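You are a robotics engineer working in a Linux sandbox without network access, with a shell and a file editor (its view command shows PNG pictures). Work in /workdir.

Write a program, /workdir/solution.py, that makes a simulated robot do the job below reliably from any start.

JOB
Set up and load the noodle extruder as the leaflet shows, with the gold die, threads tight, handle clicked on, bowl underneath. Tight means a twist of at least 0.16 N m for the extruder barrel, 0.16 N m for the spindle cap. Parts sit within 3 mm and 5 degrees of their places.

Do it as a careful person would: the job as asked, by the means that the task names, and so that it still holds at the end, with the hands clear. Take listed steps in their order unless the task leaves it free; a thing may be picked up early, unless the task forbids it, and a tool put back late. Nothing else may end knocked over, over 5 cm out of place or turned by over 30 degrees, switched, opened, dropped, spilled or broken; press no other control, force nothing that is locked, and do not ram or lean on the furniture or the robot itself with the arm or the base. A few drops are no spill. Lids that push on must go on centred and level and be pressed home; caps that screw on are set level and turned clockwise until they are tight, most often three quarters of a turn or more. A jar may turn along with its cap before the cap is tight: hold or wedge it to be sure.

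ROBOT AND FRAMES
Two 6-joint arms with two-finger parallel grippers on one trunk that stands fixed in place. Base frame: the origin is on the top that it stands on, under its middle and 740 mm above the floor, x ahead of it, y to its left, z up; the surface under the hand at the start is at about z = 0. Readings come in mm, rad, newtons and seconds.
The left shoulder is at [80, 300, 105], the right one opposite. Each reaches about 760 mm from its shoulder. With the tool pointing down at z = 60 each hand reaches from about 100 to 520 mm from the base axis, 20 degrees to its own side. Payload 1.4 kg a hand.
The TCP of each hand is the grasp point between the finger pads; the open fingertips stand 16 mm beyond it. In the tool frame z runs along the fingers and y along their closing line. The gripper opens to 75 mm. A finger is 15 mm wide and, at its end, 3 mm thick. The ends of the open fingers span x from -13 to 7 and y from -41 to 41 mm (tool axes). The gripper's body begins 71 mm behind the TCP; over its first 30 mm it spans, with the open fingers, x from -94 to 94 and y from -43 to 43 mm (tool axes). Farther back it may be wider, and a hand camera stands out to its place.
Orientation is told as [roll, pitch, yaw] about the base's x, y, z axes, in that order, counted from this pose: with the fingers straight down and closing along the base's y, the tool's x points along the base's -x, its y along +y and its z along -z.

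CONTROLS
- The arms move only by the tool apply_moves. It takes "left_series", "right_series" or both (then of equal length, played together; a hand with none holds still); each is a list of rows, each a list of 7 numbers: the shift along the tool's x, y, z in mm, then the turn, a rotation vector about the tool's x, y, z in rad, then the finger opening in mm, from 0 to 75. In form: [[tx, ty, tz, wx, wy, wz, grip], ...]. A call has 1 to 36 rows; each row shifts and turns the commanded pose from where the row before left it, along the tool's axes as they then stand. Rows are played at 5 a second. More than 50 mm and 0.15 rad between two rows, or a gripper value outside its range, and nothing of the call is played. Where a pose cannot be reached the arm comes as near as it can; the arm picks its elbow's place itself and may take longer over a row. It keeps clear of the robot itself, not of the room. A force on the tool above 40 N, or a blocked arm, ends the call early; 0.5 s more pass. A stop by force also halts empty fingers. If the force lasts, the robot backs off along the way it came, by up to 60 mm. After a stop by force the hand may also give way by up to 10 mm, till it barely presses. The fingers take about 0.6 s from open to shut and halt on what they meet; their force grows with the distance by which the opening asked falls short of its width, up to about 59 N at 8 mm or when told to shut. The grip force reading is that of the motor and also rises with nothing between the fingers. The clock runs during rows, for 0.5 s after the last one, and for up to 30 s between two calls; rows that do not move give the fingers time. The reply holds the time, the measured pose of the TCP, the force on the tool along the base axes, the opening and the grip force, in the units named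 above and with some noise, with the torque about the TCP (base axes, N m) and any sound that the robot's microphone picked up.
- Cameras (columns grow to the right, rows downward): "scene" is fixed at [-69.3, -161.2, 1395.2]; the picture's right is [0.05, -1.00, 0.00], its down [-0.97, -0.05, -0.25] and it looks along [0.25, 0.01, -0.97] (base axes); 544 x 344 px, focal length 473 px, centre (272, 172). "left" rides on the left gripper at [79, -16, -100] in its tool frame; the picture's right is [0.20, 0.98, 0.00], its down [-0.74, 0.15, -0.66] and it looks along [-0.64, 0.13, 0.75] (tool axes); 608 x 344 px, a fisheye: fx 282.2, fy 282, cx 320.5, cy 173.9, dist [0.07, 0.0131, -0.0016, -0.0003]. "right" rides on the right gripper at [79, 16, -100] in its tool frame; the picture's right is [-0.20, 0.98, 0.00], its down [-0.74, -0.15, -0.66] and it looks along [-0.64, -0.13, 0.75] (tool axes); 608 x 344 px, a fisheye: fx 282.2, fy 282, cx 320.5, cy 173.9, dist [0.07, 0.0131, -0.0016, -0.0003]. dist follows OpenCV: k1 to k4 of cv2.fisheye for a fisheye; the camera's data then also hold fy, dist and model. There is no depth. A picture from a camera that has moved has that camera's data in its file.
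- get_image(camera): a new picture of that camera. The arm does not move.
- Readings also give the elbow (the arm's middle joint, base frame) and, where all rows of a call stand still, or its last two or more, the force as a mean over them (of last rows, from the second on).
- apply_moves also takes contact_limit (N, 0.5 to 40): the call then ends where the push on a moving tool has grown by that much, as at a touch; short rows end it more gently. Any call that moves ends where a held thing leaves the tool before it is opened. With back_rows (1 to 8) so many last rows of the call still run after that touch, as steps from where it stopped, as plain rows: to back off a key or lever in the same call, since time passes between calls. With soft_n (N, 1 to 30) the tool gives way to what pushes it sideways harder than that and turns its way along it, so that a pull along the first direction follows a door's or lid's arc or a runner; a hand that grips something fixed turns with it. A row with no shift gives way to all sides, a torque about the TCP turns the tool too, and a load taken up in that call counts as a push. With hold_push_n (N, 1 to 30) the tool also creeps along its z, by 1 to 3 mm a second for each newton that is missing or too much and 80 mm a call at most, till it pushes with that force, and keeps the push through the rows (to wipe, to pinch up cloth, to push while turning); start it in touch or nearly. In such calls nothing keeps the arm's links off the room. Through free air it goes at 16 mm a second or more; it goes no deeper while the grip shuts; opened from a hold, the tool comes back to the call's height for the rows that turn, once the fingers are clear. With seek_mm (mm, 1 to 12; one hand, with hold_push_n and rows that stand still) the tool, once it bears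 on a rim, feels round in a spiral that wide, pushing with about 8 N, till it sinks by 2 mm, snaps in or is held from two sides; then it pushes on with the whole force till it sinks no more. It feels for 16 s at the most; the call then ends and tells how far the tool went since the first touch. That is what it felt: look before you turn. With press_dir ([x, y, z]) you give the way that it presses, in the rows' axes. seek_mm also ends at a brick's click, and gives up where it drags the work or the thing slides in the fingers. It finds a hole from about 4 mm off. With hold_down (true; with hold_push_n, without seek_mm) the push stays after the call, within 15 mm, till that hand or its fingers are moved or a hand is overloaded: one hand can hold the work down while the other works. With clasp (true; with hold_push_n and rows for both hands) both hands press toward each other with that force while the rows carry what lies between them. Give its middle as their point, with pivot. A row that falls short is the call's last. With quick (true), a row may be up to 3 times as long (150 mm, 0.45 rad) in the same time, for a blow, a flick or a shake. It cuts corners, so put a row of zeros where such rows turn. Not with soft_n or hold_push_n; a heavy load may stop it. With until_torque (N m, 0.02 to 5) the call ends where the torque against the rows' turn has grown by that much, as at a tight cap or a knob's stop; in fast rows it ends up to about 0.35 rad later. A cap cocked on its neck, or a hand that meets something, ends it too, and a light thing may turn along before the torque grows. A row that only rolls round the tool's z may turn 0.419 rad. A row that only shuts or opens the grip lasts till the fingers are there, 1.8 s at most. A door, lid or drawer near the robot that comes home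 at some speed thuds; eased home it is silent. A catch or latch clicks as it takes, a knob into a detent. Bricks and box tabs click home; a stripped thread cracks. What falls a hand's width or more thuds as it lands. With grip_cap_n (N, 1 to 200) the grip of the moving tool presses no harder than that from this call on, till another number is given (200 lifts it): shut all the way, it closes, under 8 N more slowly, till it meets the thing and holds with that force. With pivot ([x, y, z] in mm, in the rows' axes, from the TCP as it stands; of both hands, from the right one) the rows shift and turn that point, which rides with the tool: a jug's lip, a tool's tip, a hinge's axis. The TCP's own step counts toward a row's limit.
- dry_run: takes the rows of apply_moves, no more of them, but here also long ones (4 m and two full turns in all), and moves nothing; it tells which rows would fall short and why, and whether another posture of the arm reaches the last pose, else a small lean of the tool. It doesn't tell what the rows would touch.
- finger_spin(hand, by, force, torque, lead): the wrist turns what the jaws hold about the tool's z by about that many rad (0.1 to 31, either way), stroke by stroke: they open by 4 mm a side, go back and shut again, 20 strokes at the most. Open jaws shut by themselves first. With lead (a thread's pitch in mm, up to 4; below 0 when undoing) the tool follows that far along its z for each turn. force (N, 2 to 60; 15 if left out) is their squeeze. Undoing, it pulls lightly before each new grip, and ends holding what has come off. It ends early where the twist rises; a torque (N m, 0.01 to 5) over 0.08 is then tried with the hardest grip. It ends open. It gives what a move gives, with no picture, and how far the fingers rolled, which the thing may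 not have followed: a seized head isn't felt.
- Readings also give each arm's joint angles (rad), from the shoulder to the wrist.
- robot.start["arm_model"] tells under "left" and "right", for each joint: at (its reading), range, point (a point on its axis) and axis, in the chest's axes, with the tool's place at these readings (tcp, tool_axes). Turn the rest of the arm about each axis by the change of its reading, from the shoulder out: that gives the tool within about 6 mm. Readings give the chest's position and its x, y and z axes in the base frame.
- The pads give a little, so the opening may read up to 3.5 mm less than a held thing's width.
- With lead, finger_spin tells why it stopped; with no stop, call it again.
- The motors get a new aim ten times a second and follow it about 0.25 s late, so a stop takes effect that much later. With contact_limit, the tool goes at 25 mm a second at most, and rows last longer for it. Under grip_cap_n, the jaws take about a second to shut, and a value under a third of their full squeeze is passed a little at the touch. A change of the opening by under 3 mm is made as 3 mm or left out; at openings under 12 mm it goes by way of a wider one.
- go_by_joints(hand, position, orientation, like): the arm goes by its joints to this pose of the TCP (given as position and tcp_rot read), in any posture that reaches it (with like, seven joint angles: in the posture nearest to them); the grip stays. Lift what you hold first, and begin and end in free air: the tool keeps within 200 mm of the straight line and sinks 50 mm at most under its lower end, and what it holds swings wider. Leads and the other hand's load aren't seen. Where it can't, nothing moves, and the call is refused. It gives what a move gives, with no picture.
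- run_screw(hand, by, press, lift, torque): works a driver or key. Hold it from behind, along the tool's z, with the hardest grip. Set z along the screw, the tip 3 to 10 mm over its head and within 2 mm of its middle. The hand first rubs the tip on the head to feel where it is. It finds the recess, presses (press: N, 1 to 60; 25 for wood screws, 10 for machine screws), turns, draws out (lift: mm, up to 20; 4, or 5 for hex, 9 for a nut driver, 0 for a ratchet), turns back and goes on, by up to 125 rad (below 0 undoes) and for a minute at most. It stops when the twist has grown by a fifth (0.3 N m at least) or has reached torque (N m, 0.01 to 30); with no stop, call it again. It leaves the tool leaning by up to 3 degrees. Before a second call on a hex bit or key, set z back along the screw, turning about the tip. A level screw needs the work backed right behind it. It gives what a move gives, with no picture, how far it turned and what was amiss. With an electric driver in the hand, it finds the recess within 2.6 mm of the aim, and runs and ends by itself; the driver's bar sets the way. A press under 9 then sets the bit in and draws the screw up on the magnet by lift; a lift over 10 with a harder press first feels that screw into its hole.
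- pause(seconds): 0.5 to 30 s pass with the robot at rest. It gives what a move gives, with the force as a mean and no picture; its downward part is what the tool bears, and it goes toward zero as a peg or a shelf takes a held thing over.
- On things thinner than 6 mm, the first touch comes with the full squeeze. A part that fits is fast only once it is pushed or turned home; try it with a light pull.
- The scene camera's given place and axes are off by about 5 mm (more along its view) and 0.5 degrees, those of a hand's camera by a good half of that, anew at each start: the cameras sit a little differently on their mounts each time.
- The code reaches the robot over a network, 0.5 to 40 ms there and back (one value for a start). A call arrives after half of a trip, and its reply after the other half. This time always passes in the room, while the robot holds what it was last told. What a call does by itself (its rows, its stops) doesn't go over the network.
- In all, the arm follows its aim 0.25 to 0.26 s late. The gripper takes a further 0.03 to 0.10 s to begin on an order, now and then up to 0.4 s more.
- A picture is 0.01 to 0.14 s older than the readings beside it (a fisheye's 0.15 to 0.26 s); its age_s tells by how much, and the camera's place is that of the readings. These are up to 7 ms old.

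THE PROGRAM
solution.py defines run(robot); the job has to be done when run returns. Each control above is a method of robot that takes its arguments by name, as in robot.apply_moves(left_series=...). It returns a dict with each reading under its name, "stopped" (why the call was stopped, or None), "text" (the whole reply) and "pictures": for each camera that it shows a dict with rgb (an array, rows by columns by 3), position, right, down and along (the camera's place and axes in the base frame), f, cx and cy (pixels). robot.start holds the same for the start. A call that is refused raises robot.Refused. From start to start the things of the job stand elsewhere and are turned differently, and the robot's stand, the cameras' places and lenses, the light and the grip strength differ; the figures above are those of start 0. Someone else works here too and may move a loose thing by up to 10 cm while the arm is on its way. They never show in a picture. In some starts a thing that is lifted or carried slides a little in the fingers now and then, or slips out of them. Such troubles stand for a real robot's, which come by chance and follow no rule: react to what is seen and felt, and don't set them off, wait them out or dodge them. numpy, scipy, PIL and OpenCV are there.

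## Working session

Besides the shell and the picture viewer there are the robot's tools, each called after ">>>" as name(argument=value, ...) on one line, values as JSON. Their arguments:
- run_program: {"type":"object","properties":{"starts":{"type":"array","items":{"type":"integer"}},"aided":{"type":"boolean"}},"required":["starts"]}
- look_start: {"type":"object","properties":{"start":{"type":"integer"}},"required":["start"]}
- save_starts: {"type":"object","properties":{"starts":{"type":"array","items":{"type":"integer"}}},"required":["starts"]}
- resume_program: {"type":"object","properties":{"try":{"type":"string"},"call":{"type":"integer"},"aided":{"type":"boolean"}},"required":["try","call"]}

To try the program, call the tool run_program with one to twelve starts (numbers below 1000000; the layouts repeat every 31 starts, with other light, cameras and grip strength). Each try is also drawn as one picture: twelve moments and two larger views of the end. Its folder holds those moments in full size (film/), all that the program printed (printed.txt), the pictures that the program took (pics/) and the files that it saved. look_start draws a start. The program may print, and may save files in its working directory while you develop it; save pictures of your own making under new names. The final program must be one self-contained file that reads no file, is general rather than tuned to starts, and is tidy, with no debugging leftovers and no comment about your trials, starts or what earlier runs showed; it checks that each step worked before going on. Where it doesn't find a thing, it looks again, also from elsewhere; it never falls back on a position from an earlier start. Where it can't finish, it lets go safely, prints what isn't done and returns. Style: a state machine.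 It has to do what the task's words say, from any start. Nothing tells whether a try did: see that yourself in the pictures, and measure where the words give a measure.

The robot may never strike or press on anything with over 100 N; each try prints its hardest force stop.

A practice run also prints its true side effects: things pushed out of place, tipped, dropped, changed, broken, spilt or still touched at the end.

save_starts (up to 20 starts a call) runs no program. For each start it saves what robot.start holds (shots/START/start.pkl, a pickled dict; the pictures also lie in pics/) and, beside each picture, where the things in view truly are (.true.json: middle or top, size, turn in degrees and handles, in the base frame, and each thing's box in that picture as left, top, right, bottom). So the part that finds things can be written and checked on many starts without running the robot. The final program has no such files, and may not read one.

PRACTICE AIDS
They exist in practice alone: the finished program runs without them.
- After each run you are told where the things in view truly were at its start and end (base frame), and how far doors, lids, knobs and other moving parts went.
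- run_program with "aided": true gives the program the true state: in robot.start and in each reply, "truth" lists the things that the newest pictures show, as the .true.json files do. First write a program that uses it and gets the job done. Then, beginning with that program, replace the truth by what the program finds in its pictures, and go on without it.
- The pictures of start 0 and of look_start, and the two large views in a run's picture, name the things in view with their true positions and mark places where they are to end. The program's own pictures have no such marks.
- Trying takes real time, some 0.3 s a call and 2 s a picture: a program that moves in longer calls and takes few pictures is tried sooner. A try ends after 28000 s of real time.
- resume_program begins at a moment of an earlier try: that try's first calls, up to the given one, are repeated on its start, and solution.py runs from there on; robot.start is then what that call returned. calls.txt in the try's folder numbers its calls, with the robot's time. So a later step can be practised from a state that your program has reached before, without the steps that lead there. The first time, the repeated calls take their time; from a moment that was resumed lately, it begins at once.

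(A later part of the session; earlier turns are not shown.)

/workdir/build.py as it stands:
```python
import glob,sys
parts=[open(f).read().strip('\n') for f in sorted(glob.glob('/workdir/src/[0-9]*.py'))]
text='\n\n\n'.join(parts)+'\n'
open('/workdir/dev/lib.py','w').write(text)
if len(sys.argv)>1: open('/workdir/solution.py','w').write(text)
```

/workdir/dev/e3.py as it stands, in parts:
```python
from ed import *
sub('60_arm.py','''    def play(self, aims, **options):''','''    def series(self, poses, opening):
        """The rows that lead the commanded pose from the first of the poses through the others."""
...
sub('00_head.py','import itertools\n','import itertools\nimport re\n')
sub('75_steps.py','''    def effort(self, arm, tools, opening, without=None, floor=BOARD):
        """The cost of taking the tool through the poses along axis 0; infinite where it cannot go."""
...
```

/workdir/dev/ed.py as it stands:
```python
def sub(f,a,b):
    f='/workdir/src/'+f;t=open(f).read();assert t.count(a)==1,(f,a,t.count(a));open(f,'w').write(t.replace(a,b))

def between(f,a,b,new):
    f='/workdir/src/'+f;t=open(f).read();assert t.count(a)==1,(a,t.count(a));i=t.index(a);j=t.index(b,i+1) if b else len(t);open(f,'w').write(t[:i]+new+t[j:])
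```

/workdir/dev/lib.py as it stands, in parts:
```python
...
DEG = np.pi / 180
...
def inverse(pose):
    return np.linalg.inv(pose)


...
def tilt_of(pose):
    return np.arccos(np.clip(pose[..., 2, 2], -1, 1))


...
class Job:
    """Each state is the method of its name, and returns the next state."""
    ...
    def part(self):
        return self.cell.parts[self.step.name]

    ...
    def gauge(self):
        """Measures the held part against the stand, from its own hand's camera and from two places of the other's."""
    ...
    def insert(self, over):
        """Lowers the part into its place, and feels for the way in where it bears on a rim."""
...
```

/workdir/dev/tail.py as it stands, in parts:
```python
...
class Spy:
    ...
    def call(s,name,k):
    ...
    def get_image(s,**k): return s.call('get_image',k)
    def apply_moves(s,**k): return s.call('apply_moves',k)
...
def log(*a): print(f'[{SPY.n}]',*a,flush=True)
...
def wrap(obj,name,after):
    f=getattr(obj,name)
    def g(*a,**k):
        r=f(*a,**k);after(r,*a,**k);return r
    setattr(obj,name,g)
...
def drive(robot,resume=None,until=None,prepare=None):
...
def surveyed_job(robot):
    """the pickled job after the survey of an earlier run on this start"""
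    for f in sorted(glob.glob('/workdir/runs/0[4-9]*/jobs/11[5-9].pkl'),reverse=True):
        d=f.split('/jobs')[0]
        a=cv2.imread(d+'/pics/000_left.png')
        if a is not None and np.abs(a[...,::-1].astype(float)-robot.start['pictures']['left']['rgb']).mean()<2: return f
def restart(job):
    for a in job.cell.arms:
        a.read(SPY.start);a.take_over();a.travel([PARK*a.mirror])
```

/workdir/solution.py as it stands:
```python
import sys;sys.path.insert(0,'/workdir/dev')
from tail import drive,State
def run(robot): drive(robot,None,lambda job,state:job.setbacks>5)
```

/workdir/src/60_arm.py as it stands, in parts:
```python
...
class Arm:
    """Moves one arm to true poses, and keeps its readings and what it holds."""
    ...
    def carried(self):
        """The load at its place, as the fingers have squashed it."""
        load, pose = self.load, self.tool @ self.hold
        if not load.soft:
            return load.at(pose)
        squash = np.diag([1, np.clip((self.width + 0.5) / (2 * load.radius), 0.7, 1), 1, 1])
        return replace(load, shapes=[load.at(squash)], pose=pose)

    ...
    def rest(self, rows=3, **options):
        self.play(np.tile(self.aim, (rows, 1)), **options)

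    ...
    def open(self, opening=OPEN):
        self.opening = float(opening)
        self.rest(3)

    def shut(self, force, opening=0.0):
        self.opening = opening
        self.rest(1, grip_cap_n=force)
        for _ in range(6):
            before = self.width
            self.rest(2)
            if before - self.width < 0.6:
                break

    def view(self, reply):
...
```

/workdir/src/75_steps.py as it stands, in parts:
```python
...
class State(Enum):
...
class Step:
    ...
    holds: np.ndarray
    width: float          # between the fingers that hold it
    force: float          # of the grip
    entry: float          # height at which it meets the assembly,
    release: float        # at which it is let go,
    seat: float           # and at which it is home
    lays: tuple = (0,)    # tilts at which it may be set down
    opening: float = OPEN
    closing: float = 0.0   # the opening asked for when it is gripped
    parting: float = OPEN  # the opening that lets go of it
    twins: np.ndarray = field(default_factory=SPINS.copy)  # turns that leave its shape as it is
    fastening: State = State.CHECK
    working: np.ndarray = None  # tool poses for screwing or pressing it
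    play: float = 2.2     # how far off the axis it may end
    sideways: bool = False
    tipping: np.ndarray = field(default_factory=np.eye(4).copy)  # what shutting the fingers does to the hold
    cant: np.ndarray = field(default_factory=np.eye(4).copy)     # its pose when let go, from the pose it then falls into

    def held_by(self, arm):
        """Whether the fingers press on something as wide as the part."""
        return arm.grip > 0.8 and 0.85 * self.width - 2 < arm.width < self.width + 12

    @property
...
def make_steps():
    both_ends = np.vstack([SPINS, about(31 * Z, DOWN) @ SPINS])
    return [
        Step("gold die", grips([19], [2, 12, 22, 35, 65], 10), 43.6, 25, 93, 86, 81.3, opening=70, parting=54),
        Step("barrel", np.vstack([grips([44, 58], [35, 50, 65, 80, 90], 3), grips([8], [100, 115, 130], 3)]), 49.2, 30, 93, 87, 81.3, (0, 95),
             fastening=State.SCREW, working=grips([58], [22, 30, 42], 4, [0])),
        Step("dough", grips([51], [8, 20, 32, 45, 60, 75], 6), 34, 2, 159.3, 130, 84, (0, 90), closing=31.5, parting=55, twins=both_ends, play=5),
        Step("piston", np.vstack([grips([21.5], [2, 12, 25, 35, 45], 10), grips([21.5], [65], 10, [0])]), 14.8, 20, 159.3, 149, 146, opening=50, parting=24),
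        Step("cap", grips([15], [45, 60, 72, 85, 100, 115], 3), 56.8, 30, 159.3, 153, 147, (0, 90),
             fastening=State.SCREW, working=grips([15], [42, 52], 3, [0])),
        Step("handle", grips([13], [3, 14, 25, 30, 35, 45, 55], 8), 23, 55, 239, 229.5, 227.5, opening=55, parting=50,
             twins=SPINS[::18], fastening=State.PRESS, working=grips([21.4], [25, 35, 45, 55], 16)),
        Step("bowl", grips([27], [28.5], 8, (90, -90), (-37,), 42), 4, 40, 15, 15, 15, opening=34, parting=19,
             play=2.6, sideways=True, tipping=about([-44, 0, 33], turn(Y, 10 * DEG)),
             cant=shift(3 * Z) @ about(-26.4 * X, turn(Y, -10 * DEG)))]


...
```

```bash
cd /workdir; sed -n '/== PICK dough/,/== SEAT dough/p' runs/046_start76/out.txt | cut -c1-200; sed -n '363,372p' runs/046_start76/calls.txt; echo; sed -n '388,394p' runs/046_start70/calls.txt; echo; sed -n '378,385p' runs/046_start77/calls.txt; grep -h -B1 -A1 "shut" runs/0[0-4]*/out.txt | grep -E "shut (left|right) 3[0-9]\." | awk '{print $4,$5,$6}' | sort | uniq -c | sort -k2 -n | head -80
```

```text
[355] == PICK dough t=792 real=1059 cpu=144
[355]   plan right lean 45 relay False
[362]   fit#48 n2 dough 0.77 d[-1.4  0.  -0.2] r0.7
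[365]   fit#49 n2 dough 0.69 d[ 0.2 -0.1 -1.4] r0.5
[366]   settled [-0.2 -0.3  0.7]
[368]   TEXT stopped in row 2 (right hand): the held thing left the tool; the commanded pose is now the measured one
[368]   STOP stopped in row 2 (right hand): the held thing left the tool; the commanded pose is now the measured one [-0.02, 0.05, 0.05] [0.0, -0.02, 0.0]
PICK: stopped in row 2 (right hand): the held thing left the tool; the commanded pose is now the measured one
[369] == RECOVER dough t=825 real=1084 cpu=145
[370]   TEXT stopped (right hand): the held thing left the tool; the commanded pose is now the measured one
[370]   STOP stopped (right hand): the held thing left the tool; the commanded pose is now the measured one [-0.04, -0.01, -0.03] [0.02, 0.02, 0.01]
[373] == PICK dough t=830 real=1090 cpu=145
[373]   plan right lean 45 relay False
[377]   fit#50 n2 dough 0.78 d[-1.2 -0.4  0.9] r0.5
[380]   fit#51 n2 dough 0.71 d[-0.2  0.7 -0.8] r0.5
[381]   settled [0.2 0.3 0.6]
[384]   shut right 32.4 (0.0, 3.0)
[387]   fit#52 n1 dough 0.71 d[-0.8 -0.9  2.8] r2.0
[387] == CARRY dough t=847 real=1108 cpu=146
[390]   fit#53 n2 stand 0.70 d[ 1.3 -0.3  1.4] r0.2
[401]   fit#54 n1 dough 0.71 d[ 0.8  0.9 -0.3] r1.2
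[401]   fit#55 n1 stand 0.72 d[-0.7  0.4  0.4] r0.1 dough 0.76 d[ 0. -0. -0.] r1.2
[401]   CLOSE#56 dough c [ -2.9   2.5 223.1] tilt 0.7 true c [ -2.8   1.7 222.5] tilt 2 eyes [118 -58 254] [-188    6  300] [ -16 -295  303]
[403] == SEAT dough t=894 real=1170 cpu=152
363 816.6 s apply_moves
364 817.6 s apply_moves
365 817.6 s get_image
366 819.3 s apply_moves
367 823.1 s apply_moves
368 824.1 s apply_moves
369 824.8 s go_by_joints
370 825.6 s go_by_joints
371 826.3 s go_by_joints
372 827.7 s apply_moves

388 840.8 s apply_moves
389 840.8 s get_image
390 842.5 s apply_moves
391 845.9 s apply_moves
392 846.8 s apply_moves
393 849.1 s apply_moves
394 850.0 s apply_moves

378 842.7 s apply_moves
379 842.7 s get_image
380 844.4 s apply_moves
381 847.7 s apply_moves
382 848.6 s apply_moves
383 849.5 s apply_moves
384 851.9 s apply_moves
385 852.8 s apply_moves
      1 30.6  
      1 31.3 (0.1, 5.2)
      1 31.8 (0.1, 0.2)
      1 31.8 (0.2, 0.4)
      2 31.8 (0.0, 0.2)
      1 31.9 (0.1, 4.3)
      1 32.0  
      1 32.2 (0.1, 4.4)
      1 32.3 (0.0, 2.8)
      1 32.4 (0.0, 3.0)
      1 32.5 (0.0, 3.1)
      1 32.5 (0.0, 3.4)
      1 32.6 (0.0, 3.6)
      1 32.6 (2.6, 0.0)
      1 32.7 (0.0, 2.8)
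      1 32.7 (0.0, 4.0)
      1 32.8 (0.0, 2.7)
      1 32.8 (0.0, 2.9)
      1 32.8 (0.1, 2.7)
      1 32.8 (0.1, 2.9)
      1 32.8 (0.1, 3.0)
      1 32.8 (0.1, 3.2)
      1 32.8 (0.1, 3.4)
      1 32.8 (0.1, 3.6)
      1 32.8 (0.2, 3.0)
      3 32.8 (0.1, 3.3)
      1 32.9 (0.1, 2.8)
      1 32.9 (0.1, 3.5)
      1 34.6 (0.0, 1.7)
```

```bash
cd /workdir; for d in runs/0[01]*; do echo "== $d $(wc -l < $d/solution.py) $(grep -c -i dough $d/solution.py)"; done; grep -il "dough" runs/0[012]*/solution.py
```

```text
== runs/002_start1  
== runs/004_start0 19 0
== runs/005_start0 20 0
== runs/006_start0 20 0
== runs/007_start0 20 0
== runs/008_start0 16 0
== runs/009_start0 24 0
== runs/010_start0 24 0
== runs/011_start0 16 0
== runs/012_start0 19 0
== runs/013_start0 20 0
== runs/014_start0 14 0
== runs/015_start0 21 2
== runs/016_start0 17 0
== runs/017_start0 21 2
== runs/018_start0 15 0
== runs/019_start0 15 0
runs/015_start0/solution.py
runs/017_start0/solution.pybash: runs/002_start1/solution.py: No such file or directory
grep: runs/002_start1/solution.py: No such file or directory
```

```bash
cd /workdir; for r in 015 016 017 018; do echo "=== $r"; cat runs/${r}_start0/solution.py | cut -c1-220; grep -iE "width|grip|shut|dough" runs/${r}_start0/printed.txt | cut -c1-160 | head -30; done; grep -B3 -A3 -E "shut (left|right) (30.6|31.3|31.9|32.0)" runs/0[0-4]*/out.txt | cut -c1-170 | head -50
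```

```text
=== 015
import sys;sys.path.insert(0,'/workdir/dev')
from pl import *
def run(robot):
    e=E(robot,state('014_start0',37))
    try:
        L,R='left','right';ring=np.array([305.2,-34.3,0])
        e.gol(L,e.at(L)@tr(0,0,-60));e.goj(L,lean(0,30,[330,260,200]))
        e.watch=('dough r',);g=grasp(52,32,0,0,8);D=T(rz(.6),[247,-182,8]);G=D@g
        e.goj(R,G@tr(0,0,-60));e.pic(R,'pre');e.gol(R,G,step=15);e.fine(R,G,w=(1,1,1),tol=1.2,pt=(0,0,8))
        e.hold(R,1,grip=0,grip_cap_n=4);e.hold(R,4);e.pic(R,'gripped');g=inv(D)@e.at(R)
        e.gol(R,tr(0,0,170)@G);e.pic(R,'lifted');P=lambda z:T(rz(.8),ring+[0,0,z])@g
        e.goj(R,P(178));e.gol(R,P(166));e.fine(R,P(166),pt=inv(g)[:3,3]);e.pic(R,'over');e.gol(R,P(118),step=8);e.pic(R,'in')
        e.hold(R,3,grip=60);e.pic(R,'open');e.gol(R,tr(0,0,40)@e.at(R));e.pic(R,'up')
        e.watch=('piston',);g=grasp(18,25,0,0,11);D=T(rz(.5),[346,-182,8]);G=D@g
        e.goj(R,tr(0,0,160)@G,grip=45);e.gol(R,G@tr(0,0,-50));e.pic(R,'pre');e.gol(R,G,step=15);e.fine(R,G,w=(1,1,1),tol=1.2,pt=(0,0,8))
        e.hold(R,1,grip=0,grip_cap_n=20);e.pic(R,'gripped');g=inv(D)@e.at(R)
        e.gol(R,tr(0,0,170)@G);e.pic(R,'lifted');P=lambda z:T(rz(.8),ring+[0,0,z])@g
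        e.goj(R,P(178));e.gol(R,P(164));e.fine(R,P(164),pt=inv(g)[:3,3]);servo(e,R,'piston',[305,-34,174])
        for k in range(6): e.raw(R,[tr(0,0,-3.5)@e.cmd[R]]);truth(e,'piston',R)
        e.sync(R,e.at(R));e.hold(R,2,grip=24);e.pic(R,'open');e.gol(R,tr(0,0,40)@e.at(R));e.watch=('piston','dough r');e.pic(R,'up')
    finally: e.save()
    r=s.r.apply_moves(**{h+'_series':rows_for(poses[i:i+36],s.cmd[h],s.grip[h])},**kw)
=== 016
import sys;sys.path.insert(0,'/workdir/dev')
from pl import *
def run(robot):
    e=E(robot);rng=np.random.default_rng(1);out=[]
    e.sync('right',lean(-40,30,[350,-450,200]));h='left';e.sync(h,lean(0,25,[360,300,170]))
    while len(out)<260:
        az=rng.uniform(-110,60);r=rng.uniform(60,330)
        p=np.array([60,300,0])+[r*np.cos(np.radians(az)),r*np.sin(np.radians(az)),rng.uniform(20,260)]
        M=lean(az+rng.uniform(-100,100),rng.uniform(0,85),p)@T(rz(rng.uniform(-1.5,1.5)),[0,0,0])
        if margin(h,M)<.03 or clear(h,M,75)<-100: continue
        P=jline(h,e.cmd[h],M,step=25,ang=.2)
        if len(P)>36: continue
        try: r=robot.dry_run(left_series=rows_for(P,e.cmd[h],75))
        except robot.Refused as x: print(x);continue
        out.append((P,r['text']))
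        if len(out)<6: print(r['text'],{k:v for k,v in r.items() if k!='text'})
    pickle.dump(out,open('dry.pkl','wb'))
=== 017
import sys;sys.path.insert(0,'/workdir/dev')
from pl import *
def run(robot):
    e=E(robot,state('014_start0',37))
    try:
        L,R='left','right';ring=np.array([305.2,-34.3,0]);rad=np.radians;A=range(-180,180,10)
        e.gol(L,e.at(L)@tr(0,0,-35));e.goj(L,lean(0,30,[330,260,200]))
        e.watch=('dough r',);g=grasp(52,32,0,0,8);D=lambda a:T(rz(rad(a)),[247,-182,8]);D=D(best(R,lambda a:[D(a)@g,D(a)@g@tr(0,0,-50),tr(0,0,170)@D(a)@g],A));G=D@g
        e.goj(R,tr(0,0,60)@G@tr(0,0,-50));e.gol(R,G@tr(0,0,-50));e.pic(R,'pre');e.gol(R,G,step=15);e.fine(R,G,w=(1,1,1),tol=1.2,pt=(0,0,8))
        e.hold(R,1,grip=0,grip_cap_n=4);e.hold(R,4);e.pic(R,'gripped');g=inv(D)@e.at(R)
        e.gol(R,tr(0,0,170)@G);e.pic(R,'lifted');P=lambda z:T(rz(.8),ring+[0,0,z])@g
        e.goj(R,P(178));e.gol(R,P(166));e.fine(R,P(166),pt=inv(g)[:3,3]);e.pic(R,'over');e.gol(R,P(118),step=8);e.pic(R,'in')
        e.hold(R,3,grip=60);e.pic(R,'open');e.gol(R,tr(0,0,40)@e.at(R));e.pic(R,'up')
        e.watch=('piston',);g=grasp(18,25,0,0,11);D=T(rz(.5),[346,-182,8]);G=D@g
        e.goj(R,tr(0,0,160)@G,grip=45);e.gol(R,G@tr(0,0,-50));e.pic(R,'pre');e.gol(R,G,step=15);e.fine(R,G,w=(1,1,1),tol=1.2,pt=(0,0,8))
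        e.hold(R,1,grip=0,grip_cap_n=20);e.pic(R,'gripped');g=inv(D)@e.at(R)
        e.gol(R,tr(0,0,170)@G);e.pic(R,'lifted');P=lambda z:T(rz(.8),ring+[0,0,z])@g
        e.goj(R,P(178));e.gol(R,P(164));e.fine(R,P(164),pt=inv(g)[:3,3]);servo(e,R,'piston',[305,-34,174])
        for k in range(6): e.raw(R,[tr(0,0,-3.5)@e.cmd[R]]);truth(e,'piston',R)
        e.sync(R,e.at(R));e.hold(R,2,grip=24);e.pic(R,'open');e.gol(R,tr(0,0,40)@e.at(R));e.watch=('piston','dough r');e.pic(R,'up')
    finally: e.save()
=== 018
import sys;sys.path.insert(0,'/workdir/dev')
from pl import *
def run(robot):
    e=E(robot,state('017_start0',69))
    try:
        L,R='left','right';ring=np.array([305.2,-34.3,0]);rad=np.radians;A=range(-180,180,10)
        e.goj(R,lean(0,30,[330,-300,200]),grip=75)
        e.watch=('cap',);g=grasp(14,72,0,0,4);D=CAP;G=D@g
        e.goj(L,tr(0,0,60)@G@tr(0,0,-50));e.gol(L,G@tr(0,0,-60));e.pic(L,'pre');e.gol(L,G,step=15);e.fine(L,G,w=(1,1,1),tol=1.2,pt=(0,0,4))
        e.pic(L,'at');e.hold(L,1,grip=0,grip_cap_n=30);e.pic(L,'gripped');g=inv(D)@e.at(L)
        e.gol(L,tr(0,0,120)@G);e.pic(L,'lifted')
        P=lambda z,az=-20:T(rz(rad(az)),ring+[0,0,z])@g
        e.goj(L,tr(-10,80,0)@P(200));e.pic(L,'near');e.gol(L,P(185));e.fine(L,P(185),pt=inv(g)[:3,3]);e.pic(L,'over');
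        e.watch=('cap','barrel');e.pic(R,'side')
    finally: e.save()
    r=s.r.apply_moves(**{h+'_series':rows_for(poses[i:i+36],s.cmd[h],s.grip[h])},**kw)
runs/031_start33/out.txt-[333]   fit#25 n2 dough 0.52 d[ 1.2 -4.3  1.9] r4.5
runs/031_start33/out.txt-[336]   fit#26 n2 dough 0.62 d[ 0.8 -0.1 -0.1] r1.5
runs/031_start33/out.txt-[339]   settled [ 0.3 -0.5 -1.6] fr [0.09 0.48 0.4  0.35 0.15 0.2 ] dr [-0.07  0.09 -0.24  0.44 -0.14  0.03]
runs/031_start33/out.txt:[342]   shut left 30.6
runs/031_start33/out.txt-PICK: the fingers did not close on the dough
runs/031_start33/out.txt-[342] == RECOVER dough t=726 real=434
runs/031_start33/out.txt-[346] == PICK dough t=732 real=442
--
runs/031_start33/out.txt-[350]   fit#27 n2 dough 0.65 d[ 0.6 -0.7  5.1] r5.8
runs/031_start33/out.txt-[353]   fit#28 n2 dough 0.48 d[ 0.3  0.4 -1. ] r3.6
runs/031_start33/out.txt-[354]   settled [-1.   0.1 -0.4] fr [0.12 0.76 0.76 0.53 0.22 0.17] dr [ 0.04  0.28 -0.36  0.18 -0.07 -0.05]
runs/031_start33/out.txt:[356]   shut left 32.0
runs/031_start33/out.txt-[359]   fit#29 n1 dough 0.33 d[-2.1 -0.8  1.3] r4.0
runs/031_start33/out.txt-[359]   fit#30 n7 dough 0.37 d[ 10.8 -17.7 -11.2] r2.5
runs/031_start33/out.txt-[359] == CARRY dough t=748 real=460
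--
runs/035_start46/out.txt-[386]   fit#45 n2 dough 0.72 d[ 0.8 -0.7 -0.7] r0.2
runs/035_start46/out.txt-[390]   fit#46 n2 dough 0.75 d[-0.4  1.3  0.4] r0.3
runs/035_start46/out.txt-[391]   settled [ 0.4 -0.8 -0.2]
runs/035_start46/out.txt:[393]   shut right 31.3 (0.1, 5.2)
runs/035_start46/out.txt-[396]   fit#47 n1 dough 0.76 d[ 1.6 -0.3  1.3] r2.9
runs/035_start46/out.txt-[396] == CARRY dough t=889 real=1176 cpu=130
runs/035_start46/out.txt-[401]   fit#48 n2 stand 0.68 d[ 3.5  1.8 -0.7] r0.5
--
runs/035_start61/out.txt-[337]   fit#44 n2 dough 0.81 d[ 0.1  0.4 -0.5] r0.4
runs/035_start61/out.txt-[341]   fit#45 n2 dough 0.86 d[ 0.3 -0.2 -0.6] r0.5
runs/035_start61/out.txt-[342]   settled [0.  1.  0.8]
runs/035_start61/out.txt:[344]   shut right 31.9 (0.1, 4.3)
runs/035_start61/out.txt-[347]   fit#46 n1 dough 0.75 d[0.6 0.5 2.9] r1.6
runs/035_start61/out.txt-[347] == CARRY dough t=797 real=1115 cpu=118
runs/035_start61/out.txt-[350]   fit#47 n2 stand 0.63 d[1.3 1.2 1.5] r0.2
```

```bash
cd /workdir; cat > solution.py <<'F'
def run(robot):
    def show(tag, r):
        d=[t for t in r.get('truth') or [] if 'dough' in t['name']]
        print(tag, round(r['time'],2), r['right_grip_width'], r['right_grip_force'], r['stopped'], d[:1])
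    show('start', robot.start)
    r=robot.apply_moves(right_series=[[0]*6+[31.5]], grip_cap_n=2); show('shut', r); print(r['text'])
    for k in range(4):
        show('rest', robot.apply_moves(right_series=[[0]*6+[31.5]]))
    show('img', robot.get_image(camera='right'))
F
```

```text
(no output)
```

>>> resume_program(try="048_start81", call=462, aided=true)

```text
start 81: the program crashed; ended at 1038 s after 6 calls; force stops 0; side effects: nx dough broken; nx dough is still touched; picture: runs/049_start81/film.png
truly, at the start (base frame, mm): noodle extruder stand middle [314.0, 212.0, 47.0], turned -86.0 degrees; round hole die middle [90.0, 532.0, 11.0], turned 56.0 degrees; buckwheat dough roll middle [340.0, 0.0, 39.0], turned 60.0 degrees; extruder piston middle [90.0, 58.0, 12.0], turned -59.0 degrees; blue noodle bowl middle [387.0, -218.0, 23.0], turned 165.0 degrees; extruder barrel middle [381.0, 409.0, 33.0], turned -26.0 degrees; spindle cap middle [483.0, 553.0, 21.0], turned -62.0 degrees; spindle handle middle [300.0, -101.0, 19.0], turned -90.0 degrees; noodle extruder leaflet middle [546.0, 180.0, 133.0], turned -88.0 degrees; dough board middle [300.0, -95.0, 4.0], turned -90.0 degrees; extruder parts board middle [321.0, 529.0, 4.0], turned -94.0 degrees; purple towel middle [641.0, -240.0, 23.0], its own corners [[645.0, -159.0, 3.0], [530.0, -257.0, 9.0], [741.0, -299.0, 3.0], [609.0, -166.0, 48.0]], 27% lying open; slotted die middle [320.0, 657.0, 19.0], turned -94.0 degrees
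truly, at the end (base frame, mm): noodle extruder stand middle [228.0, 191.0, 47.0], turned -87.0 degrees; buckwheat dough roll middle [340.0, 0.0, 39.0], turned 60.0 degrees; extruder piston middle [90.0, 58.0, 12.0], turned -59.0 degrees; blue noodle bowl middle [387.0, -218.0, 23.0], turned 165.0 degrees; extruder barrel middle [233.0, 191.0, 120.0], turned 112.0 degrees; spindle cap middle [483.0, 553.0, 21.0], turned -62.0 degrees; spindle handle middle [300.0, -101.0, 19.0], turned -90.0 degrees; dough board middle [300.0, -95.0, 4.0], turned -90.0 degrees; noodle extruder leaflet middle [546.0, 180.0, 133.0], turned -88.0 degrees; extruder parts board middle [321.0, 529.0, 4.0], turned -94.0 degrees; slotted die middle [320.0, 657.0, 19.0], turned -94.0 degrees; purple towel middle [641.0, -240.0, 23.0], its own corners [[645.0, -159.0, 3.0], [530.0, -257.0, 9.0], [741.0, -299.0, 3.0], [609.0, -166.0, 48.0]], 27% lying open
4.9 0.0 None [{'name': 'buckwheat dough roll', 'centre': [340.0, 0.0, 39.0], 'size': [38.0, 38.0, 62.0], 'yaw': 60.0, 'tilt': 0, 'foot_top_z': [8.0, 70.0]}]
shut 1035.3 31.1 7.2 None [{'name': 'buckwheat dough roll', 'centre': [340.0, 0.0, 39.0], 'size': [38.0, 38.0, 62.0], 'yaw': 60.0, 'tilt': 0, 'foot_top_z': [8.0, 70.0]}]
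time: 1035.3
left_position: [294.2, 361.0, 224.4]
left_tcp_rot: [-0.004, -0.52, 0.263]
left_force: [0.2, 0.0, -1.4]
left_mean force: [-0.35, 0.53, -0.93]
left_torque: [0.01, 0.0, -0.01]
left_grip_width: 74.9
left_grip_force: 0.0
left_joint angles: [-0.257, -0.349, 0.0, 1.745, 1.225, 1.571, 0.007]
left_elbow: [-8.2, 281.9, 353.0]
right_position: [339.0, 0.6, 65.1]
right_tcp_rot: [-0.037, -1.031, 0.218]
right_force: [-0.1, 0.1, 0.3]
right_mean force: [-0.1, -0.62, -0.17]
right_torque: [-0.11, 0.02, 0.0]
right_grip_width: 31.1
right_grip_force: 7.2
right_joint angles: [1.051, 0.122, 0.0, 2.224, -0.024, 2.29, 0.529]
right_elbow: [85.9, -255.2, 367.1]
right joints allow a turn about the tool's z of: [1.571, -2.618]
chest position: [0.2, -0.1, 105.1]
chest axes: [[1.0, 0.0, 0.0], [0.0, 1.0, 0.0], [0.0, 0.0, 1.0]]
rest 1036.1 31.8 0.1 stopped in row 1 (right hand): the held thing left the tool; the commanded pose is now the measured one [{'name': 'buckwheat dough roll', 'centre': [340.0, 0.0, 39.0], 'size': [38.0, 38.0, 62.0], 'yaw': 60.0, 'tilt': 0, 'foot_top_z': [8.0, 70.0]}]
rest 1036.8 31.8 0.0 None [{'name': 'buckwheat dough roll', 'centre': [340.0, 0.0, 39.0], 'size': [38.0, 38.0, 62.0], 'yaw': 60.0, 'tilt': 0, 'foot_top_z': [8.0, 70.0]}]
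rest 1037.5 31.8 0.1 None [{'name': 'buckwheat dough roll', 'centre': [340.0, 0.0, 39.0], 'size': [38.0, 38.0, 62.0], 'yaw': 60.0, 'tilt': 0, 'foot_top_z': [8.0, 70.0]}]
rest 1038.2 31.8 0.6 None [{'name': 'buckwheat dough roll', 'centre': [340.0, 0.0, 39.0], 'size': [38.0, 38.0, 62.0], 'yaw': 60.0, 'tilt': 0, 'foot_top_z': [8.0, 70.0]}]
Traceback (most recent call last):
  File "solution.py", line 9, in run
    show('img', robot.get_image(camera='right'))
    ~~~~^^^^^^^^^^^^^^^^^^^^^^^^^^^^^^^^^^^^^^^^
  File "solution.py", line 4, in show
    print(tag, round(r['time'],2), r['right_grip_width'], r['right_grip_force'], r['stopped'], d[:1])
                     ~^^^^^^^^
KeyError: 'time'
```

```bash
cd /workdir; cat > solution.py <<'F'
def run(robot):
    t=[robot.start['time']]
    def go(w,n=1,**k):
        r=robot.apply_moves(right_series=[[0]*6+[w]]*n,**k)
        print(f"{w}:{r['right_grip_width']}/{r['right_grip_force']}({r['time']-t[0]:.1f}){'!' if r['stopped'] else ''}",end=' ');t[0]=r['time']
    for rep in range(6):
        go(50,2,grip_cap_n=2)
        for w in (42,39,36,33): go(w)
        go(33,2);go(33,2);print()
    for rep in range(6):
        go(50,2,grip_cap_n=200)
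        for w in (42.5,39.5,36.5,33.5): go(w)
        go(33.5,2);go(33.5,2);print()
F
```

```text
(no output)
```

>>> resume_program(try="048_start81", call=462)

```text
start 81: the program ran to its end; ended at 1115 s after 84 calls; force stops 0; side effects: nx dough broken; nx dough is still touched; picture: runs/050_start81/film.png
truly, at the start (base frame, mm): noodle extruder stand middle [314.0, 212.0, 47.0], turned -86.0 degrees; round hole die middle [90.0, 532.0, 11.0], turned 56.0 degrees; buckwheat dough roll middle [340.0, 0.0, 39.0], turned 60.0 degrees; extruder piston middle [90.0, 58.0, 12.0], turned -59.0 degrees; blue noodle bowl middle [387.0, -218.0, 23.0], turned 165.0 degrees; extruder barrel middle [381.0, 409.0, 33.0], turned -26.0 degrees; spindle cap middle [483.0, 553.0, 21.0], turned -62.0 degrees; spindle handle middle [300.0, -101.0, 19.0], turned -90.0 degrees; noodle extruder leaflet middle [546.0, 180.0, 133.0], turned -88.0 degrees; dough board middle [300.0, -95.0, 4.0], turned -90.0 degrees; extruder parts board middle [321.0, 529.0, 4.0], turned -94.0 degrees; purple towel middle [641.0, -240.0, 23.0], its own corners [[645.0, -159.0, 3.0], [530.0, -257.0, 9.0], [741.0, -299.0, 3.0], [609.0, -166.0, 48.0]], 27% lying open; slotted die middle [320.0, 657.0, 19.0], turned -94.0 degrees
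truly, at the end (base frame, mm): noodle extruder stand middle [228.0, 191.0, 47.0], turned -87.0 degrees; buckwheat dough roll middle [341.0, 1.0, 39.0], turned 60.0 degrees; extruder piston middle [90.0, 58.0, 12.0], turned -59.0 degrees; blue noodle bowl middle [387.0, -218.0, 23.0], turned 165.0 degrees; extruder barrel middle [233.0, 191.0, 120.0], turned 112.0 degrees; spindle cap middle [483.0, 553.0, 21.0], turned -62.0 degrees; spindle handle middle [300.0, -101.0, 19.0], turned -90.0 degrees; dough board middle [300.0, -95.0, 4.0], turned -90.0 degrees; noodle extruder leaflet middle [546.0, 180.0, 133.0], turned -88.0 degrees; extruder parts board middle [321.0, 529.0, 4.0], turned -94.0 degrees; slotted die middle [320.0, 657.0, 19.0], turned -94.0 degrees; purple towel middle [641.0, -240.0, 23.0], its own corners [[645.0, -159.0, 3.0], [530.0, -257.0, 9.0], [741.0, -299.0, 3.0], [609.0, -166.0, 48.0]], 27% lying open
50:50.0/0.0(2.3) 42:39.9/0.1(1.1) 39:39.2/0.0(1.2) 36:35.3/0.8(0.7) 33:33.6/3.3(1.1)! 33:33.6/2.9(0.9) 33:33.6/2.2(0.9) 
50:49.7/0.0(1.1) 42:40.6/0.1(0.9) 39:37.8/1.0(0.7) 36:36.0/0.6(1.4) 33:31.8/3.7(1.2)! 33:31.8/3.9(0.9) 33:31.8/3.8(0.9) 
50:50.0/0.1(1.1) 42:39.9/0.1(0.9) 39:39.5/0.0(1.2) 36:35.3/8.8(0.7) 33:32.9/3.2(0.8)! 33:32.9/3.1(0.9) 33:32.9/2.9(0.9) 
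50:50.0/0.0(1.1) 42:40.9/0.2(0.9) 39:37.1/0.6(0.7) 36:34.3/1.7(0.7) 33:34.3/1.6(0.7) 33:34.3/2.2(0.9) 33:34.3/1.8(0.9) 
50:50.4/0.0(1.1) 42:41.3/0.0(0.9) 39:38.5/0.0(0.7) 36:34.6/1.2(1.2) 33:34.6/1.3(0.7) 33:34.6/1.8(0.9) 33:34.6/1.5(0.9) 
50:49.7/0.0(1.1) 42:40.6/0.2(1.0) 39:36.8/0.4(0.6) 36:36.0/1.3(1.3)! 33:31.8/4.5(1.0)! 33:31.8/4.7(0.9) 33:31.8/4.9(0.9) 
50:49.7/0.1(1.1) 42.5:42.7/0.0(0.9) 39.5:39.5/0.1(1.2) 36.5:37.8/0.1(1.2) 33.5:32.9/2.6(1.0)! 33.5:32.9/2.9(0.9) 33.5:32.9/3.0(0.9) 
50:50.0/0.1(1.1) 42.5:43.0/0.1(0.9) 39.5:39.9/0.1(1.2) 36.5:34.6/1.0(1.2) 33.5:33.2/2.4(1.1)! 33.5:33.2/2.7(0.9) 33.5:33.2/2.6(0.9) 
50:50.4/0.1(1.1) 42.5:42.3/0.0(0.9) 39.5:39.2/0.1(1.2) 36.5:36.4/0.6(1.2) 33.5:32.9/2.6(0.8)! 33.5:32.9/2.7(0.9) 33.5:32.9/3.5(0.9) 
50:50.0/0.0(1.1) 42.5:43.0/0.1(0.9) 39.5:39.9/0.1(1.2) 36.5:34.6/1.3(0.9)! 33.5:33.6/3.0(1.2) 33.5:33.6/2.9(0.9) 33.5:33.6/2.2(0.9) 
50:49.3/0.1(1.1) 42.5:42.3/0.1(0.7) 39.5:39.5/0.0(0.7) 36.5:36.8/0.8(0.7) 33.5:33.2/0.0(1.4) 33.5:33.2/0.6(0.9) 33.5:33.2/1.0(0.9) 
50:50.0/0.1(1.1) 42.5:42.3/0.1(0.9) 39.5:39.2/0.1(1.2) 36.5:36.0/0.1(1.2) 33.5:33.2/0.6(1.2) 33.5:33.2/0.8(0.9) 33.5:33.2/0.7(0.9)
```

```bash
cd /workdir; cat > solution.py <<'F'
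def run(robot):
    t=[robot.start['time']]
    def go(w,n=1,show=True,**k):
        r=robot.apply_moves(right_series=[[0]*6+[w]]*n,**k)
        if show or r['stopped']: print(f"{r['right_grip_width']}/{r['right_grip_force']}({r['time']-t[0]:.1f}){'!' if r['stopped'] else ''}",end=' ')
        t[0]=r['time']
    for rep in range(45):
        go(33.5,1,grip_cap_n=2);go(33.5,2);print('|',end=' ' if rep%3<2 else '\n')
        go(75,2,False)
F
```

```text
(no output)
```

>>> resume_program(try="048_start81", call=462)

```text
start 81: the program ran to its end; ended at 1272 s after 135 calls; force stops 0; side effects: nx dough broken; picture: runs/051_start81/film.png
truly, at the start (base frame, mm): noodle extruder stand middle [314.0, 212.0, 47.0], turned -86.0 degrees; round hole die middle [90.0, 532.0, 11.0], turned 56.0 degrees; buckwheat dough roll middle [340.0, 0.0, 39.0], turned 60.0 degrees; extruder piston middle [90.0, 58.0, 12.0], turned -59.0 degrees; blue noodle bowl middle [387.0, -218.0, 23.0], turned 165.0 degrees; extruder barrel middle [381.0, 409.0, 33.0], turned -26.0 degrees; spindle cap middle [483.0, 553.0, 21.0], turned -62.0 degrees; spindle handle middle [300.0, -101.0, 19.0], turned -90.0 degrees; noodle extruder leaflet middle [546.0, 180.0, 133.0], turned -88.0 degrees; dough board middle [300.0, -95.0, 4.0], turned -90.0 degrees; extruder parts board middle [321.0, 529.0, 4.0], turned -94.0 degrees; purple towel middle [641.0, -240.0, 23.0], its own corners [[645.0, -159.0, 3.0], [530.0, -257.0, 9.0], [741.0, -299.0, 3.0], [609.0, -166.0, 48.0]], 27% lying open; slotted die middle [320.0, 657.0, 19.0], turned -94.0 degrees
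truly, at the end (base frame, mm): noodle extruder stand middle [228.0, 191.0, 47.0], turned -87.0 degrees; buckwheat dough roll middle [341.0, 0.0, 39.0], turned 61.0 degrees; extruder piston middle [90.0, 58.0, 12.0], turned -59.0 degrees; blue noodle bowl middle [387.0, -218.0, 23.0], turned 165.0 degrees; extruder barrel middle [233.0, 191.0, 120.0], turned 112.0 degrees; spindle cap middle [483.0, 553.0, 21.0], turned -62.0 degrees; spindle handle middle [300.0, -101.0, 19.0], turned -90.0 degrees; dough board middle [300.0, -95.0, 4.0], turned -90.0 degrees; noodle extruder leaflet middle [546.0, 180.0, 133.0], turned -88.0 degrees; extruder parts board middle [321.0, 529.0, 4.0], turned -94.0 degrees; slotted die middle [320.0, 657.0, 19.0], turned -94.0 degrees; purple towel middle [641.0, -240.0, 23.0], its own corners [[645.0, -159.0, 3.0], [530.0, -257.0, 9.0], [741.0, -299.0, 3.0], [609.0, -166.0, 48.0]], 27% lying open
33.9/2.2(3.7)! 33.9/2.6(0.9) | 32.5/3.3(3.8)! 32.5/3.6(0.9) | 33.9/9.9(3.3) 32.5/3.1(0.5)! |
35.0/1.0(3.3) 35.0/1.4(0.9) | 35.3/11.7(3.0) 32.5/2.7(0.6)! | 35.3/1.9(3.3) 32.9/0.6(1.0)! |
32.9/0.7(3.1) 32.9/0.5(0.9) | 31.8/1.0(3.3) 31.8/0.4(0.9) | 33.2/0.2(3.3) 33.2/0.5(0.9) |
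33.2/0.7(3.1) 32.9/0.7(1.0) | 31.8/1.0(3.4) 31.8/1.2(0.9) | 33.2/0.3(3.1) 33.2/0.9(0.9) |
33.2/0.5(3.3) 33.2/0.8(0.9) | 33.2/0.5(3.3) 33.2/0.7(0.9) | 31.8/1.0(3.3) 31.8/1.4(0.9) |
33.2/0.4(3.3) 33.2/0.4(0.9) | 33.2/0.8(3.1) 33.2/0.4(0.9) | 32.2/1.2(3.3) 31.8/1.1(0.9) |
33.2/1.1(3.1) 33.2/0.4(0.9) | 33.2/0.6(3.2) 33.2/1.0(0.9) | 33.2/0.5(3.3) 33.2/0.5(0.9) |
33.2/0.3(3.3) 33.2/0.8(0.9) | 31.8/1.6(3.3) 31.8/0.7(0.9) | 31.8/1.3(3.3) 31.8/0.7(0.9) |
33.2/1.0(3.3) 33.2/0.8(0.9) | 33.2/1.6(3.1) 33.2/0.5(0.9) | 31.8/1.1(3.3) 31.8/1.2(0.9) |
33.2/1.1(3.1) 33.2/0.8(0.9) | 31.8/1.4(3.4) 31.8/0.8(0.9) | 33.2/0.5(3.3) 33.2/0.4(0.9) |
33.2/0.7(3.3) 33.2/0.8(0.9) | 32.2/1.1(3.3) 31.8/1.3(0.9) | 33.2/0.1(3.3) 33.2/0.4(0.9) |
31.8/1.2(3.3) 31.8/1.1(0.9) | 31.8/0.9(3.3) 31.8/0.5(0.9) | 33.2/0.5(3.1) 33.2/0.9(0.9) |
32.2/1.4(3.4) 31.8/0.3(0.8) | 33.2/0.9(3.1) 33.2/0.1(0.9) | 33.2/0.9(3.1) 33.2/0.3(0.9) |
33.2/0.1(3.1) 33.2/0.6(0.9) | 33.2/0.5(3.1) 33.2/0.6(0.9) | 31.8/1.1(3.3) 31.8/0.6(0.9) |
33.2/1.3(3.3) 33.2/0.7(0.9) | 32.9/0.6(3.3) 32.9/0.7(0.9) | 31.8/1.2(3.3) 31.8/0.7(0.9) |
```

```bash
cd /workdir; cat > dev/dough_exp.py <<'F'
def trial(robot,procs,reps):
    t=[robot.start['time']]
    def go(w,n=1,show=True,**k):
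        r=robot.apply_moves(right_series=[[0]*6+[w]]*n,**k)
        if show or r['stopped']: print(f"{r['right_grip_width']}/{r['right_grip_force']}{'(%.1f)'%(r['time']-t[0]) if n==1 else ''}{'!' if r['stopped'] else ''}",end=' ')
        t[0]=r['time'];return r['right_grip_width'],r['right_grip_force']
    for cap,closing in procs:
        print('\ncap',cap,'closing',closing)
        for rep in range(reps):
            go(closing,1,grip_cap_n=cap);w,f=go(closing,8);print('|',end=' ')
            go(75,6,False)
            if f<0.55*(36-w): print('BROKEN');return
F
cat > solution.py <<'F'
import sys;sys.path.insert(0,'/workdir/dev')
from dough_exp import trial
def run(robot): trial(robot,[(1,31.5),(1,0),(1.5,31.5)],25)
F
```

```text
(no output)
```

>>> resume_program(try="048_start81", call=462)

```text
start 81: the program ran to its end; ended at 1572 s after 225 calls; force stops 0; side effects: none; picture: runs/052_start81/film.png
truly, at the start (base frame, mm): noodle extruder stand middle [314.0, 212.0, 47.0], turned -86.0 degrees; round hole die middle [90.0, 532.0, 11.0], turned 56.0 degrees; buckwheat dough roll middle [340.0, 0.0, 39.0], turned 60.0 degrees; extruder piston middle [90.0, 58.0, 12.0], turned -59.0 degrees; blue noodle bowl middle [387.0, -218.0, 23.0], turned 165.0 degrees; extruder barrel middle [381.0, 409.0, 33.0], turned -26.0 degrees; spindle cap middle [483.0, 553.0, 21.0], turned -62.0 degrees; spindle handle middle [300.0, -101.0, 19.0], turned -90.0 degrees; noodle extruder leaflet middle [546.0, 180.0, 133.0], turned -88.0 degrees; dough board middle [300.0, -95.0, 4.0], turned -90.0 degrees; extruder parts board middle [321.0, 529.0, 4.0], turned -94.0 degrees; purple towel middle [641.0, -240.0, 23.0], its own corners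 [[645.0, -159.0, 3.0], [530.0, -257.0, 9.0], [741.0, -299.0, 3.0], [609.0, -166.0, 48.0]], 27% lying open; slotted die middle [320.0, 657.0, 19.0], turned -94.0 degrees
truly, at the end (base frame, mm): noodle extruder stand middle [228.0, 191.0, 47.0], turned -87.0 degrees; buckwheat dough roll middle [341.0, 1.0, 39.0], turned 60.0 degrees; extruder piston middle [90.0, 58.0, 12.0], turned -59.0 degrees; blue noodle bowl middle [388.0, -218.0, 23.0], turned 166.0 degrees; extruder barrel middle [233.0, 191.0, 120.0], turned 112.0 degrees; spindle cap middle [483.0, 553.0, 21.0], turned -62.0 degrees; spindle handle middle [300.0, -101.0, 19.0], turned -90.0 degrees; dough board middle [300.0, -95.0, 4.0], turned -90.0 degrees; noodle extruder leaflet middle [546.0, 180.0, 133.0], turned -88.0 degrees; extruder parts board middle [321.0, 529.0, 4.0], turned -94.0 degrees; slotted die middle [320.0, 657.0, 19.0], turned -94.0 degrees; purple towel middle [641.0, -240.0, 23.0], its own corners [[645.0, -159.0, 3.0], [530.0, -257.0, 9.0], [741.0, -299.0, 3.0], [609.0, -166.0, 48.0]], 27% lying open

cap 1 closing 31.5
35.3/0.9(3.3) 35.3/1.6 | 36.0/0.5(3.3) 36.0/1.1 | 36.0/0.4(3.3) 36.0/0.8 | 36.0/0.3(3.3) 36.0/0.4 | 36.0/0.2(3.3) 36.0/0.5 | 36.0/0.6(3.3) 36.0/1.2 | 36.0/0.4(3.2) 36.0/0.4 | 36.0/1.0(3.3) 36.0/0.9 | 36.0/0.7(3.3) 36.0/0.1 | 36.0/0.5(3.1) 36.0/0.7 | 36.0/0.5(3.3) 36.0/1.4 | 36.0/0.3(3.3) 36.0/0.8 | 36.0/1.0(3.3) 36.0/0.2 | 36.0/0.6(3.3) 36.0/0.4 | 36.0/1.0(3.3) 36.0/1.4 | 36.0/0.9(3.2) 36.0/1.0 | 36.0/1.0(3.1) 36.0/0.7 | 36.0/1.0(3.1) 36.0/0.7 | 36.0/0.8(3.1) 36.0/0.4 | 36.0/0.7(3.3) 36.0/0.7 | 36.0/0.5(3.1) 36.0/0.5 | 36.0/0.4(3.3) 36.0/1.2 | 36.0/1.3(3.3) 36.0/0.2 | 36.0/1.1(3.3) 36.0/1.1 | 36.0/0.6(3.3) 36.0/0.8 | 
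cap 1 closing 0
36.0/0.8(3.3) 36.0/0.9 | 36.0/1.0(3.1) 36.0/1.1 | 36.0/0.5(3.1) 36.0/0.3 | 36.0/0.6(3.1) 36.0/0.4 | 36.0/0.8(3.1) 36.0/0.4 | 36.0/1.0(3.3) 36.0/0.6 | 36.0/0.1(3.3) 36.0/1.1 | 36.0/1.1(3.3) 36.0/0.8 | 36.0/0.7(3.1) 36.0/0.7 | 36.0/0.5(3.2) 36.0/0.5 | 36.0/0.5(3.1) 36.0/1.1 | 36.0/0.8(3.1) 36.0/0.9 | 36.0/0.2(3.3) 36.0/1.3 | 36.0/1.1(3.1) 36.0/0.6 | 36.0/0.8(3.3) 36.0/0.2 | 36.0/0.5(3.3) 36.0/0.9 | 36.0/0.9(3.3) 36.0/0.8 | 36.0/0.3(3.3) 36.0/0.5 | 36.0/0.9(3.3) 36.0/0.7 | 36.0/1.1(3.3) 36.0/0.9 | 36.0/0.4(3.3) 36.0/0.5 | 36.0/0.1(3.1) 36.0/0.7 | 36.0/0.5(3.3) 36.0/1.0 | 36.0/0.8(3.3) 36.0/0.7 | 36.0/0.7(3.3) 36.0/0.7 | 
cap 1.5 closing 31.5
31.8/6.0(3.8) 31.5/4.6! | 32.2/5.6(3.8) 31.8/4.3 | 31.8/5.6(3.8) 31.8/4.1! | 31.8/6.1(3.8) 31.5/3.8! | 36.0/0.5(3.1) 35.3/0.9 | 36.0/0.9(3.1) 31.8/4.6! | 31.8/6.4(3.8) 31.5/4.6! | 35.7/0.7(3.1) 31.1/4.7! | 35.0/1.2(3.4) 35.0/2.1 | 35.3/0.4(3.3) 35.3/1.1 | 31.8/6.7(3.8) 31.5/4.5! | 31.5/6.1(3.9) 31.5/5.2! | 35.0/0.7(3.3) 35.0/1.2 | 35.3/1.5(3.3) 35.3/1.5 | 32.2/7.1(3.9) 31.5/4.4! | 32.2/5.2(3.9) 31.8/3.7 | 35.0/1.3(3.3) 35.0/1.6 | 36.0/0.2(3.1) 31.8/4.5 | 36.0/0.7(3.1) 31.8/4.3! | 35.0/1.3(3.3) 35.0/1.5 | 36.0/0.5(3.1) 32.5/2.8 | 35.0/1.1(3.3) 35.0/1.2 | 32.5/2.8(3.8) 32.5/3.1 | 35.0/2.3(3.1) 34.6/1.3 | 35.0/1.9(3.3) 35.0/0.9 |
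```

```bash
cd /workdir; cat > solution.py <<'F'
import sys;sys.path.insert(0,'/workdir/dev')
from dough_exp import trial
def run(robot): trial(robot,[(3,33),(4.5,33),(7,33)],20)
F
```

```text
(no output)
```

>>> resume_program(try="048_start81", call=462)

```text
start 81: the program ran to its end; ended at 1285 s after 123 calls; force stops 0; side effects: nx dough broken; picture: runs/053_start81/film.png
truly, at the start (base frame, mm): noodle extruder stand middle [314.0, 212.0, 47.0], turned -86.0 degrees; round hole die middle [90.0, 532.0, 11.0], turned 56.0 degrees; buckwheat dough roll middle [340.0, 0.0, 39.0], turned 60.0 degrees; extruder piston middle [90.0, 58.0, 12.0], turned -59.0 degrees; blue noodle bowl middle [387.0, -218.0, 23.0], turned 165.0 degrees; extruder barrel middle [381.0, 409.0, 33.0], turned -26.0 degrees; spindle cap middle [483.0, 553.0, 21.0], turned -62.0 degrees; spindle handle middle [300.0, -101.0, 19.0], turned -90.0 degrees; noodle extruder leaflet middle [546.0, 180.0, 133.0], turned -88.0 degrees; dough board middle [300.0, -95.0, 4.0], turned -90.0 degrees; extruder parts board middle [321.0, 529.0, 4.0], turned -94.0 degrees; purple towel middle [641.0, -240.0, 23.0], its own corners [[645.0, -159.0, 3.0], [530.0, -257.0, 9.0], [741.0, -299.0, 3.0], [609.0, -166.0, 48.0]], 27% lying open; slotted die middle [320.0, 657.0, 19.0], turned -94.0 degrees
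truly, at the end (base frame, mm): noodle extruder stand middle [228.0, 191.0, 47.0], turned -87.0 degrees; buckwheat dough roll middle [342.0, -2.0, 39.0], turned 60.0 degrees; extruder piston middle [90.0, 58.0, 12.0], turned -59.0 degrees; blue noodle bowl middle [387.0, -218.0, 23.0], turned 165.0 degrees; extruder barrel middle [233.0, 191.0, 120.0], turned 112.0 degrees; spindle cap middle [483.0, 553.0, 21.0], turned -62.0 degrees; spindle handle middle [300.0, -101.0, 19.0], turned -90.0 degrees; dough board middle [300.0, -95.0, 4.0], turned -90.0 degrees; noodle extruder leaflet middle [546.0, 180.0, 133.0], turned -88.0 degrees; extruder parts board middle [321.0, 529.0, 4.0], turned -94.0 degrees; slotted die middle [320.0, 657.0, 19.0], turned -94.0 degrees; purple towel middle [641.0, -240.0, 23.0], its own corners [[645.0, -159.0, 3.0], [530.0, -257.0, 9.0], [741.0, -299.0, 3.0], [609.0, -166.0, 48.0]], 27% lying open

cap 3 closing 33
32.9/8.1(3.3) 31.8/4.4! | 33.2/12.8(3.3) 31.8/4.9! | 33.2/5.1(3.3) 32.5/3.6! | 32.5/9.1(3.3) 31.8/4.1! | 33.2/6.8(3.3) 32.5/2.2! | 33.2/5.2(3.3) 32.5/3.5! | 33.2/5.2(3.3) 32.5/2.4! | 32.9/4.5(3.3) 32.9/3.2! | 33.2/8.1(3.1) 32.5/2.6! | 32.9/4.2(3.3) 32.5/3.1! | 33.6/6.4(3.1) 32.5/3.2! | 32.9/4.8(3.3) 32.5/3.4! | 33.9/9.3(3.2) 32.5/3.5! | 32.9/4.0(3.3) 32.5/2.9! | 33.2/12.5(3.3) 31.8/3.6! | 33.2/11.8(3.3) 31.8/4.9! | 32.9/4.9(3.3) 32.5/2.9! | 33.2/11.4(3.3) 31.8/5.2! | 32.9/4.5(3.3) 32.5/2.8! | 33.2/5.2(3.3) 32.5/2.7! | 
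cap 4.5 closing 33
31.8/4.3(3.6)! 31.8/4.7 | 31.8/4.4(3.6)! 31.8/3.9 | 32.2/6.9(3.3) 31.8/4.8! | 33.2/6.0(3.4) 32.5/2.7! | 33.6/7.1(3.1) 32.5/2.6! | 33.9/2.4(3.1) 30.8/5.8! | 31.8/3.7(3.5)! 31.8/4.3 | 31.8/4.3(3.5)! 31.8/4.3 | 32.5/2.8(3.7)! 32.5/3.2 | 32.9/8.7(3.3) 31.8/3.7! | 34.3/3.1(3.1) 31.1/5.0! | 33.9/9.0(3.1) 32.5/2.9! | 31.8/4.4(3.5)! 31.8/4.5 | 32.2/12.1(3.5) 31.1/5.1! | 33.6/9.4(3.1) 32.5/3.7! | 31.8/3.6(3.5)! 31.8/4.7 | 30.8/5.7(3.8)! 33.6/2.6 | 32.5/6.5(3.3) 31.8/4.2! | 33.6/8.8(3.1) 32.5/2.8! | 33.6/8.4(3.1) 32.5/3.4! | 
cap 7 closing 33
30.8/5.4(3.7)! 32.9/0.4 | BROKEN
```

```bash
cd /workdir/dev; python3 - <<'F'
from ed import *
sub('75_steps.py','''        """Whether the fingers press on something as wide as the part."""
        return arm.grip > 0.8 and 0.85 * self.width - 2 < arm.width < self.width + 12
''','''        """Whether the fingers are shut on something as wide as the part."""
        least = max(0.85 * self.width - 2, self.closing + 2.2)
        return arm.opening == self.closing and least < arm.width + self.give * arm.grip < self.width + 12
''')
sub('75_steps.py','''    closing: float = 0.0   # the opening asked for when it is gripped
''','''    closing: float = 0.0   # the opening asked for when it is gripped
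    give: float = 0.0      # mm by which each newton of grip squashes it
''')
sub('75_steps.py','6), 34, 2, 159.3, 130, 84, (0, 90), closing=31.5,','6), 36.5, 1, 159.3, 130, 84, (0, 90), closing=33, give=1.2,')
sub('60_arm.py','''        self.opening = opening
        self.rest(1, grip_cap_n=force)
        for _ in range(6):
            before = self.width
            self.rest(2)
            if before - self.width < 0.6:
                break
''','''        """Shuts the fingers and waits till they are at rest; a thing that yields to them may stop a call."""
        self.opening = opening
        for count in range(7):
            before = self.width
            with suppress(Setback):
                self.rest(2 if count else 1, grip_cap_n=force)
                if count and before - self.width < 0.6:
                    break
''')
F
cd ..; python3 build.py; cat > solution.py <<'F'
import sys;sys.path.insert(0,'/workdir/dev')
import tail
from tail import *
def run(robot):
    def prep(job,state):
        restart(job);job.steps=job.steps[2:]
        f=Arm.shut
        def shut(a,force,opening=0):
            for k in range(10):
                f(a,force,opening);a.rest(8);log('   after',a.width,a.grip);a.open(75);a.rest(4)
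            f(a,force,opening)
        Arm.shut=shut
        def seat(job):
            for k in range(3):
                job.gauge();log('   hold',inverse(job.arm.hold)[:3,3].round(1),job.arm.width,job.arm.grip)
            Arm.shut=f
            return State.SET_DOWN
        Job.seat=seat
        wrap(Job,'measure_load',lambda r,job,*a:log('   hold',inverse(job.arm.hold)[:3,3].round(1),round(tilt_of(job.arm.carried.pose)/DEG),job.arm.width,job.arm.grip))
        return State.PICK
    drive(robot,surveyed_job(robot),lambda job,state:job.setbacks>0,prep)
F
```

```text
(no output)
```

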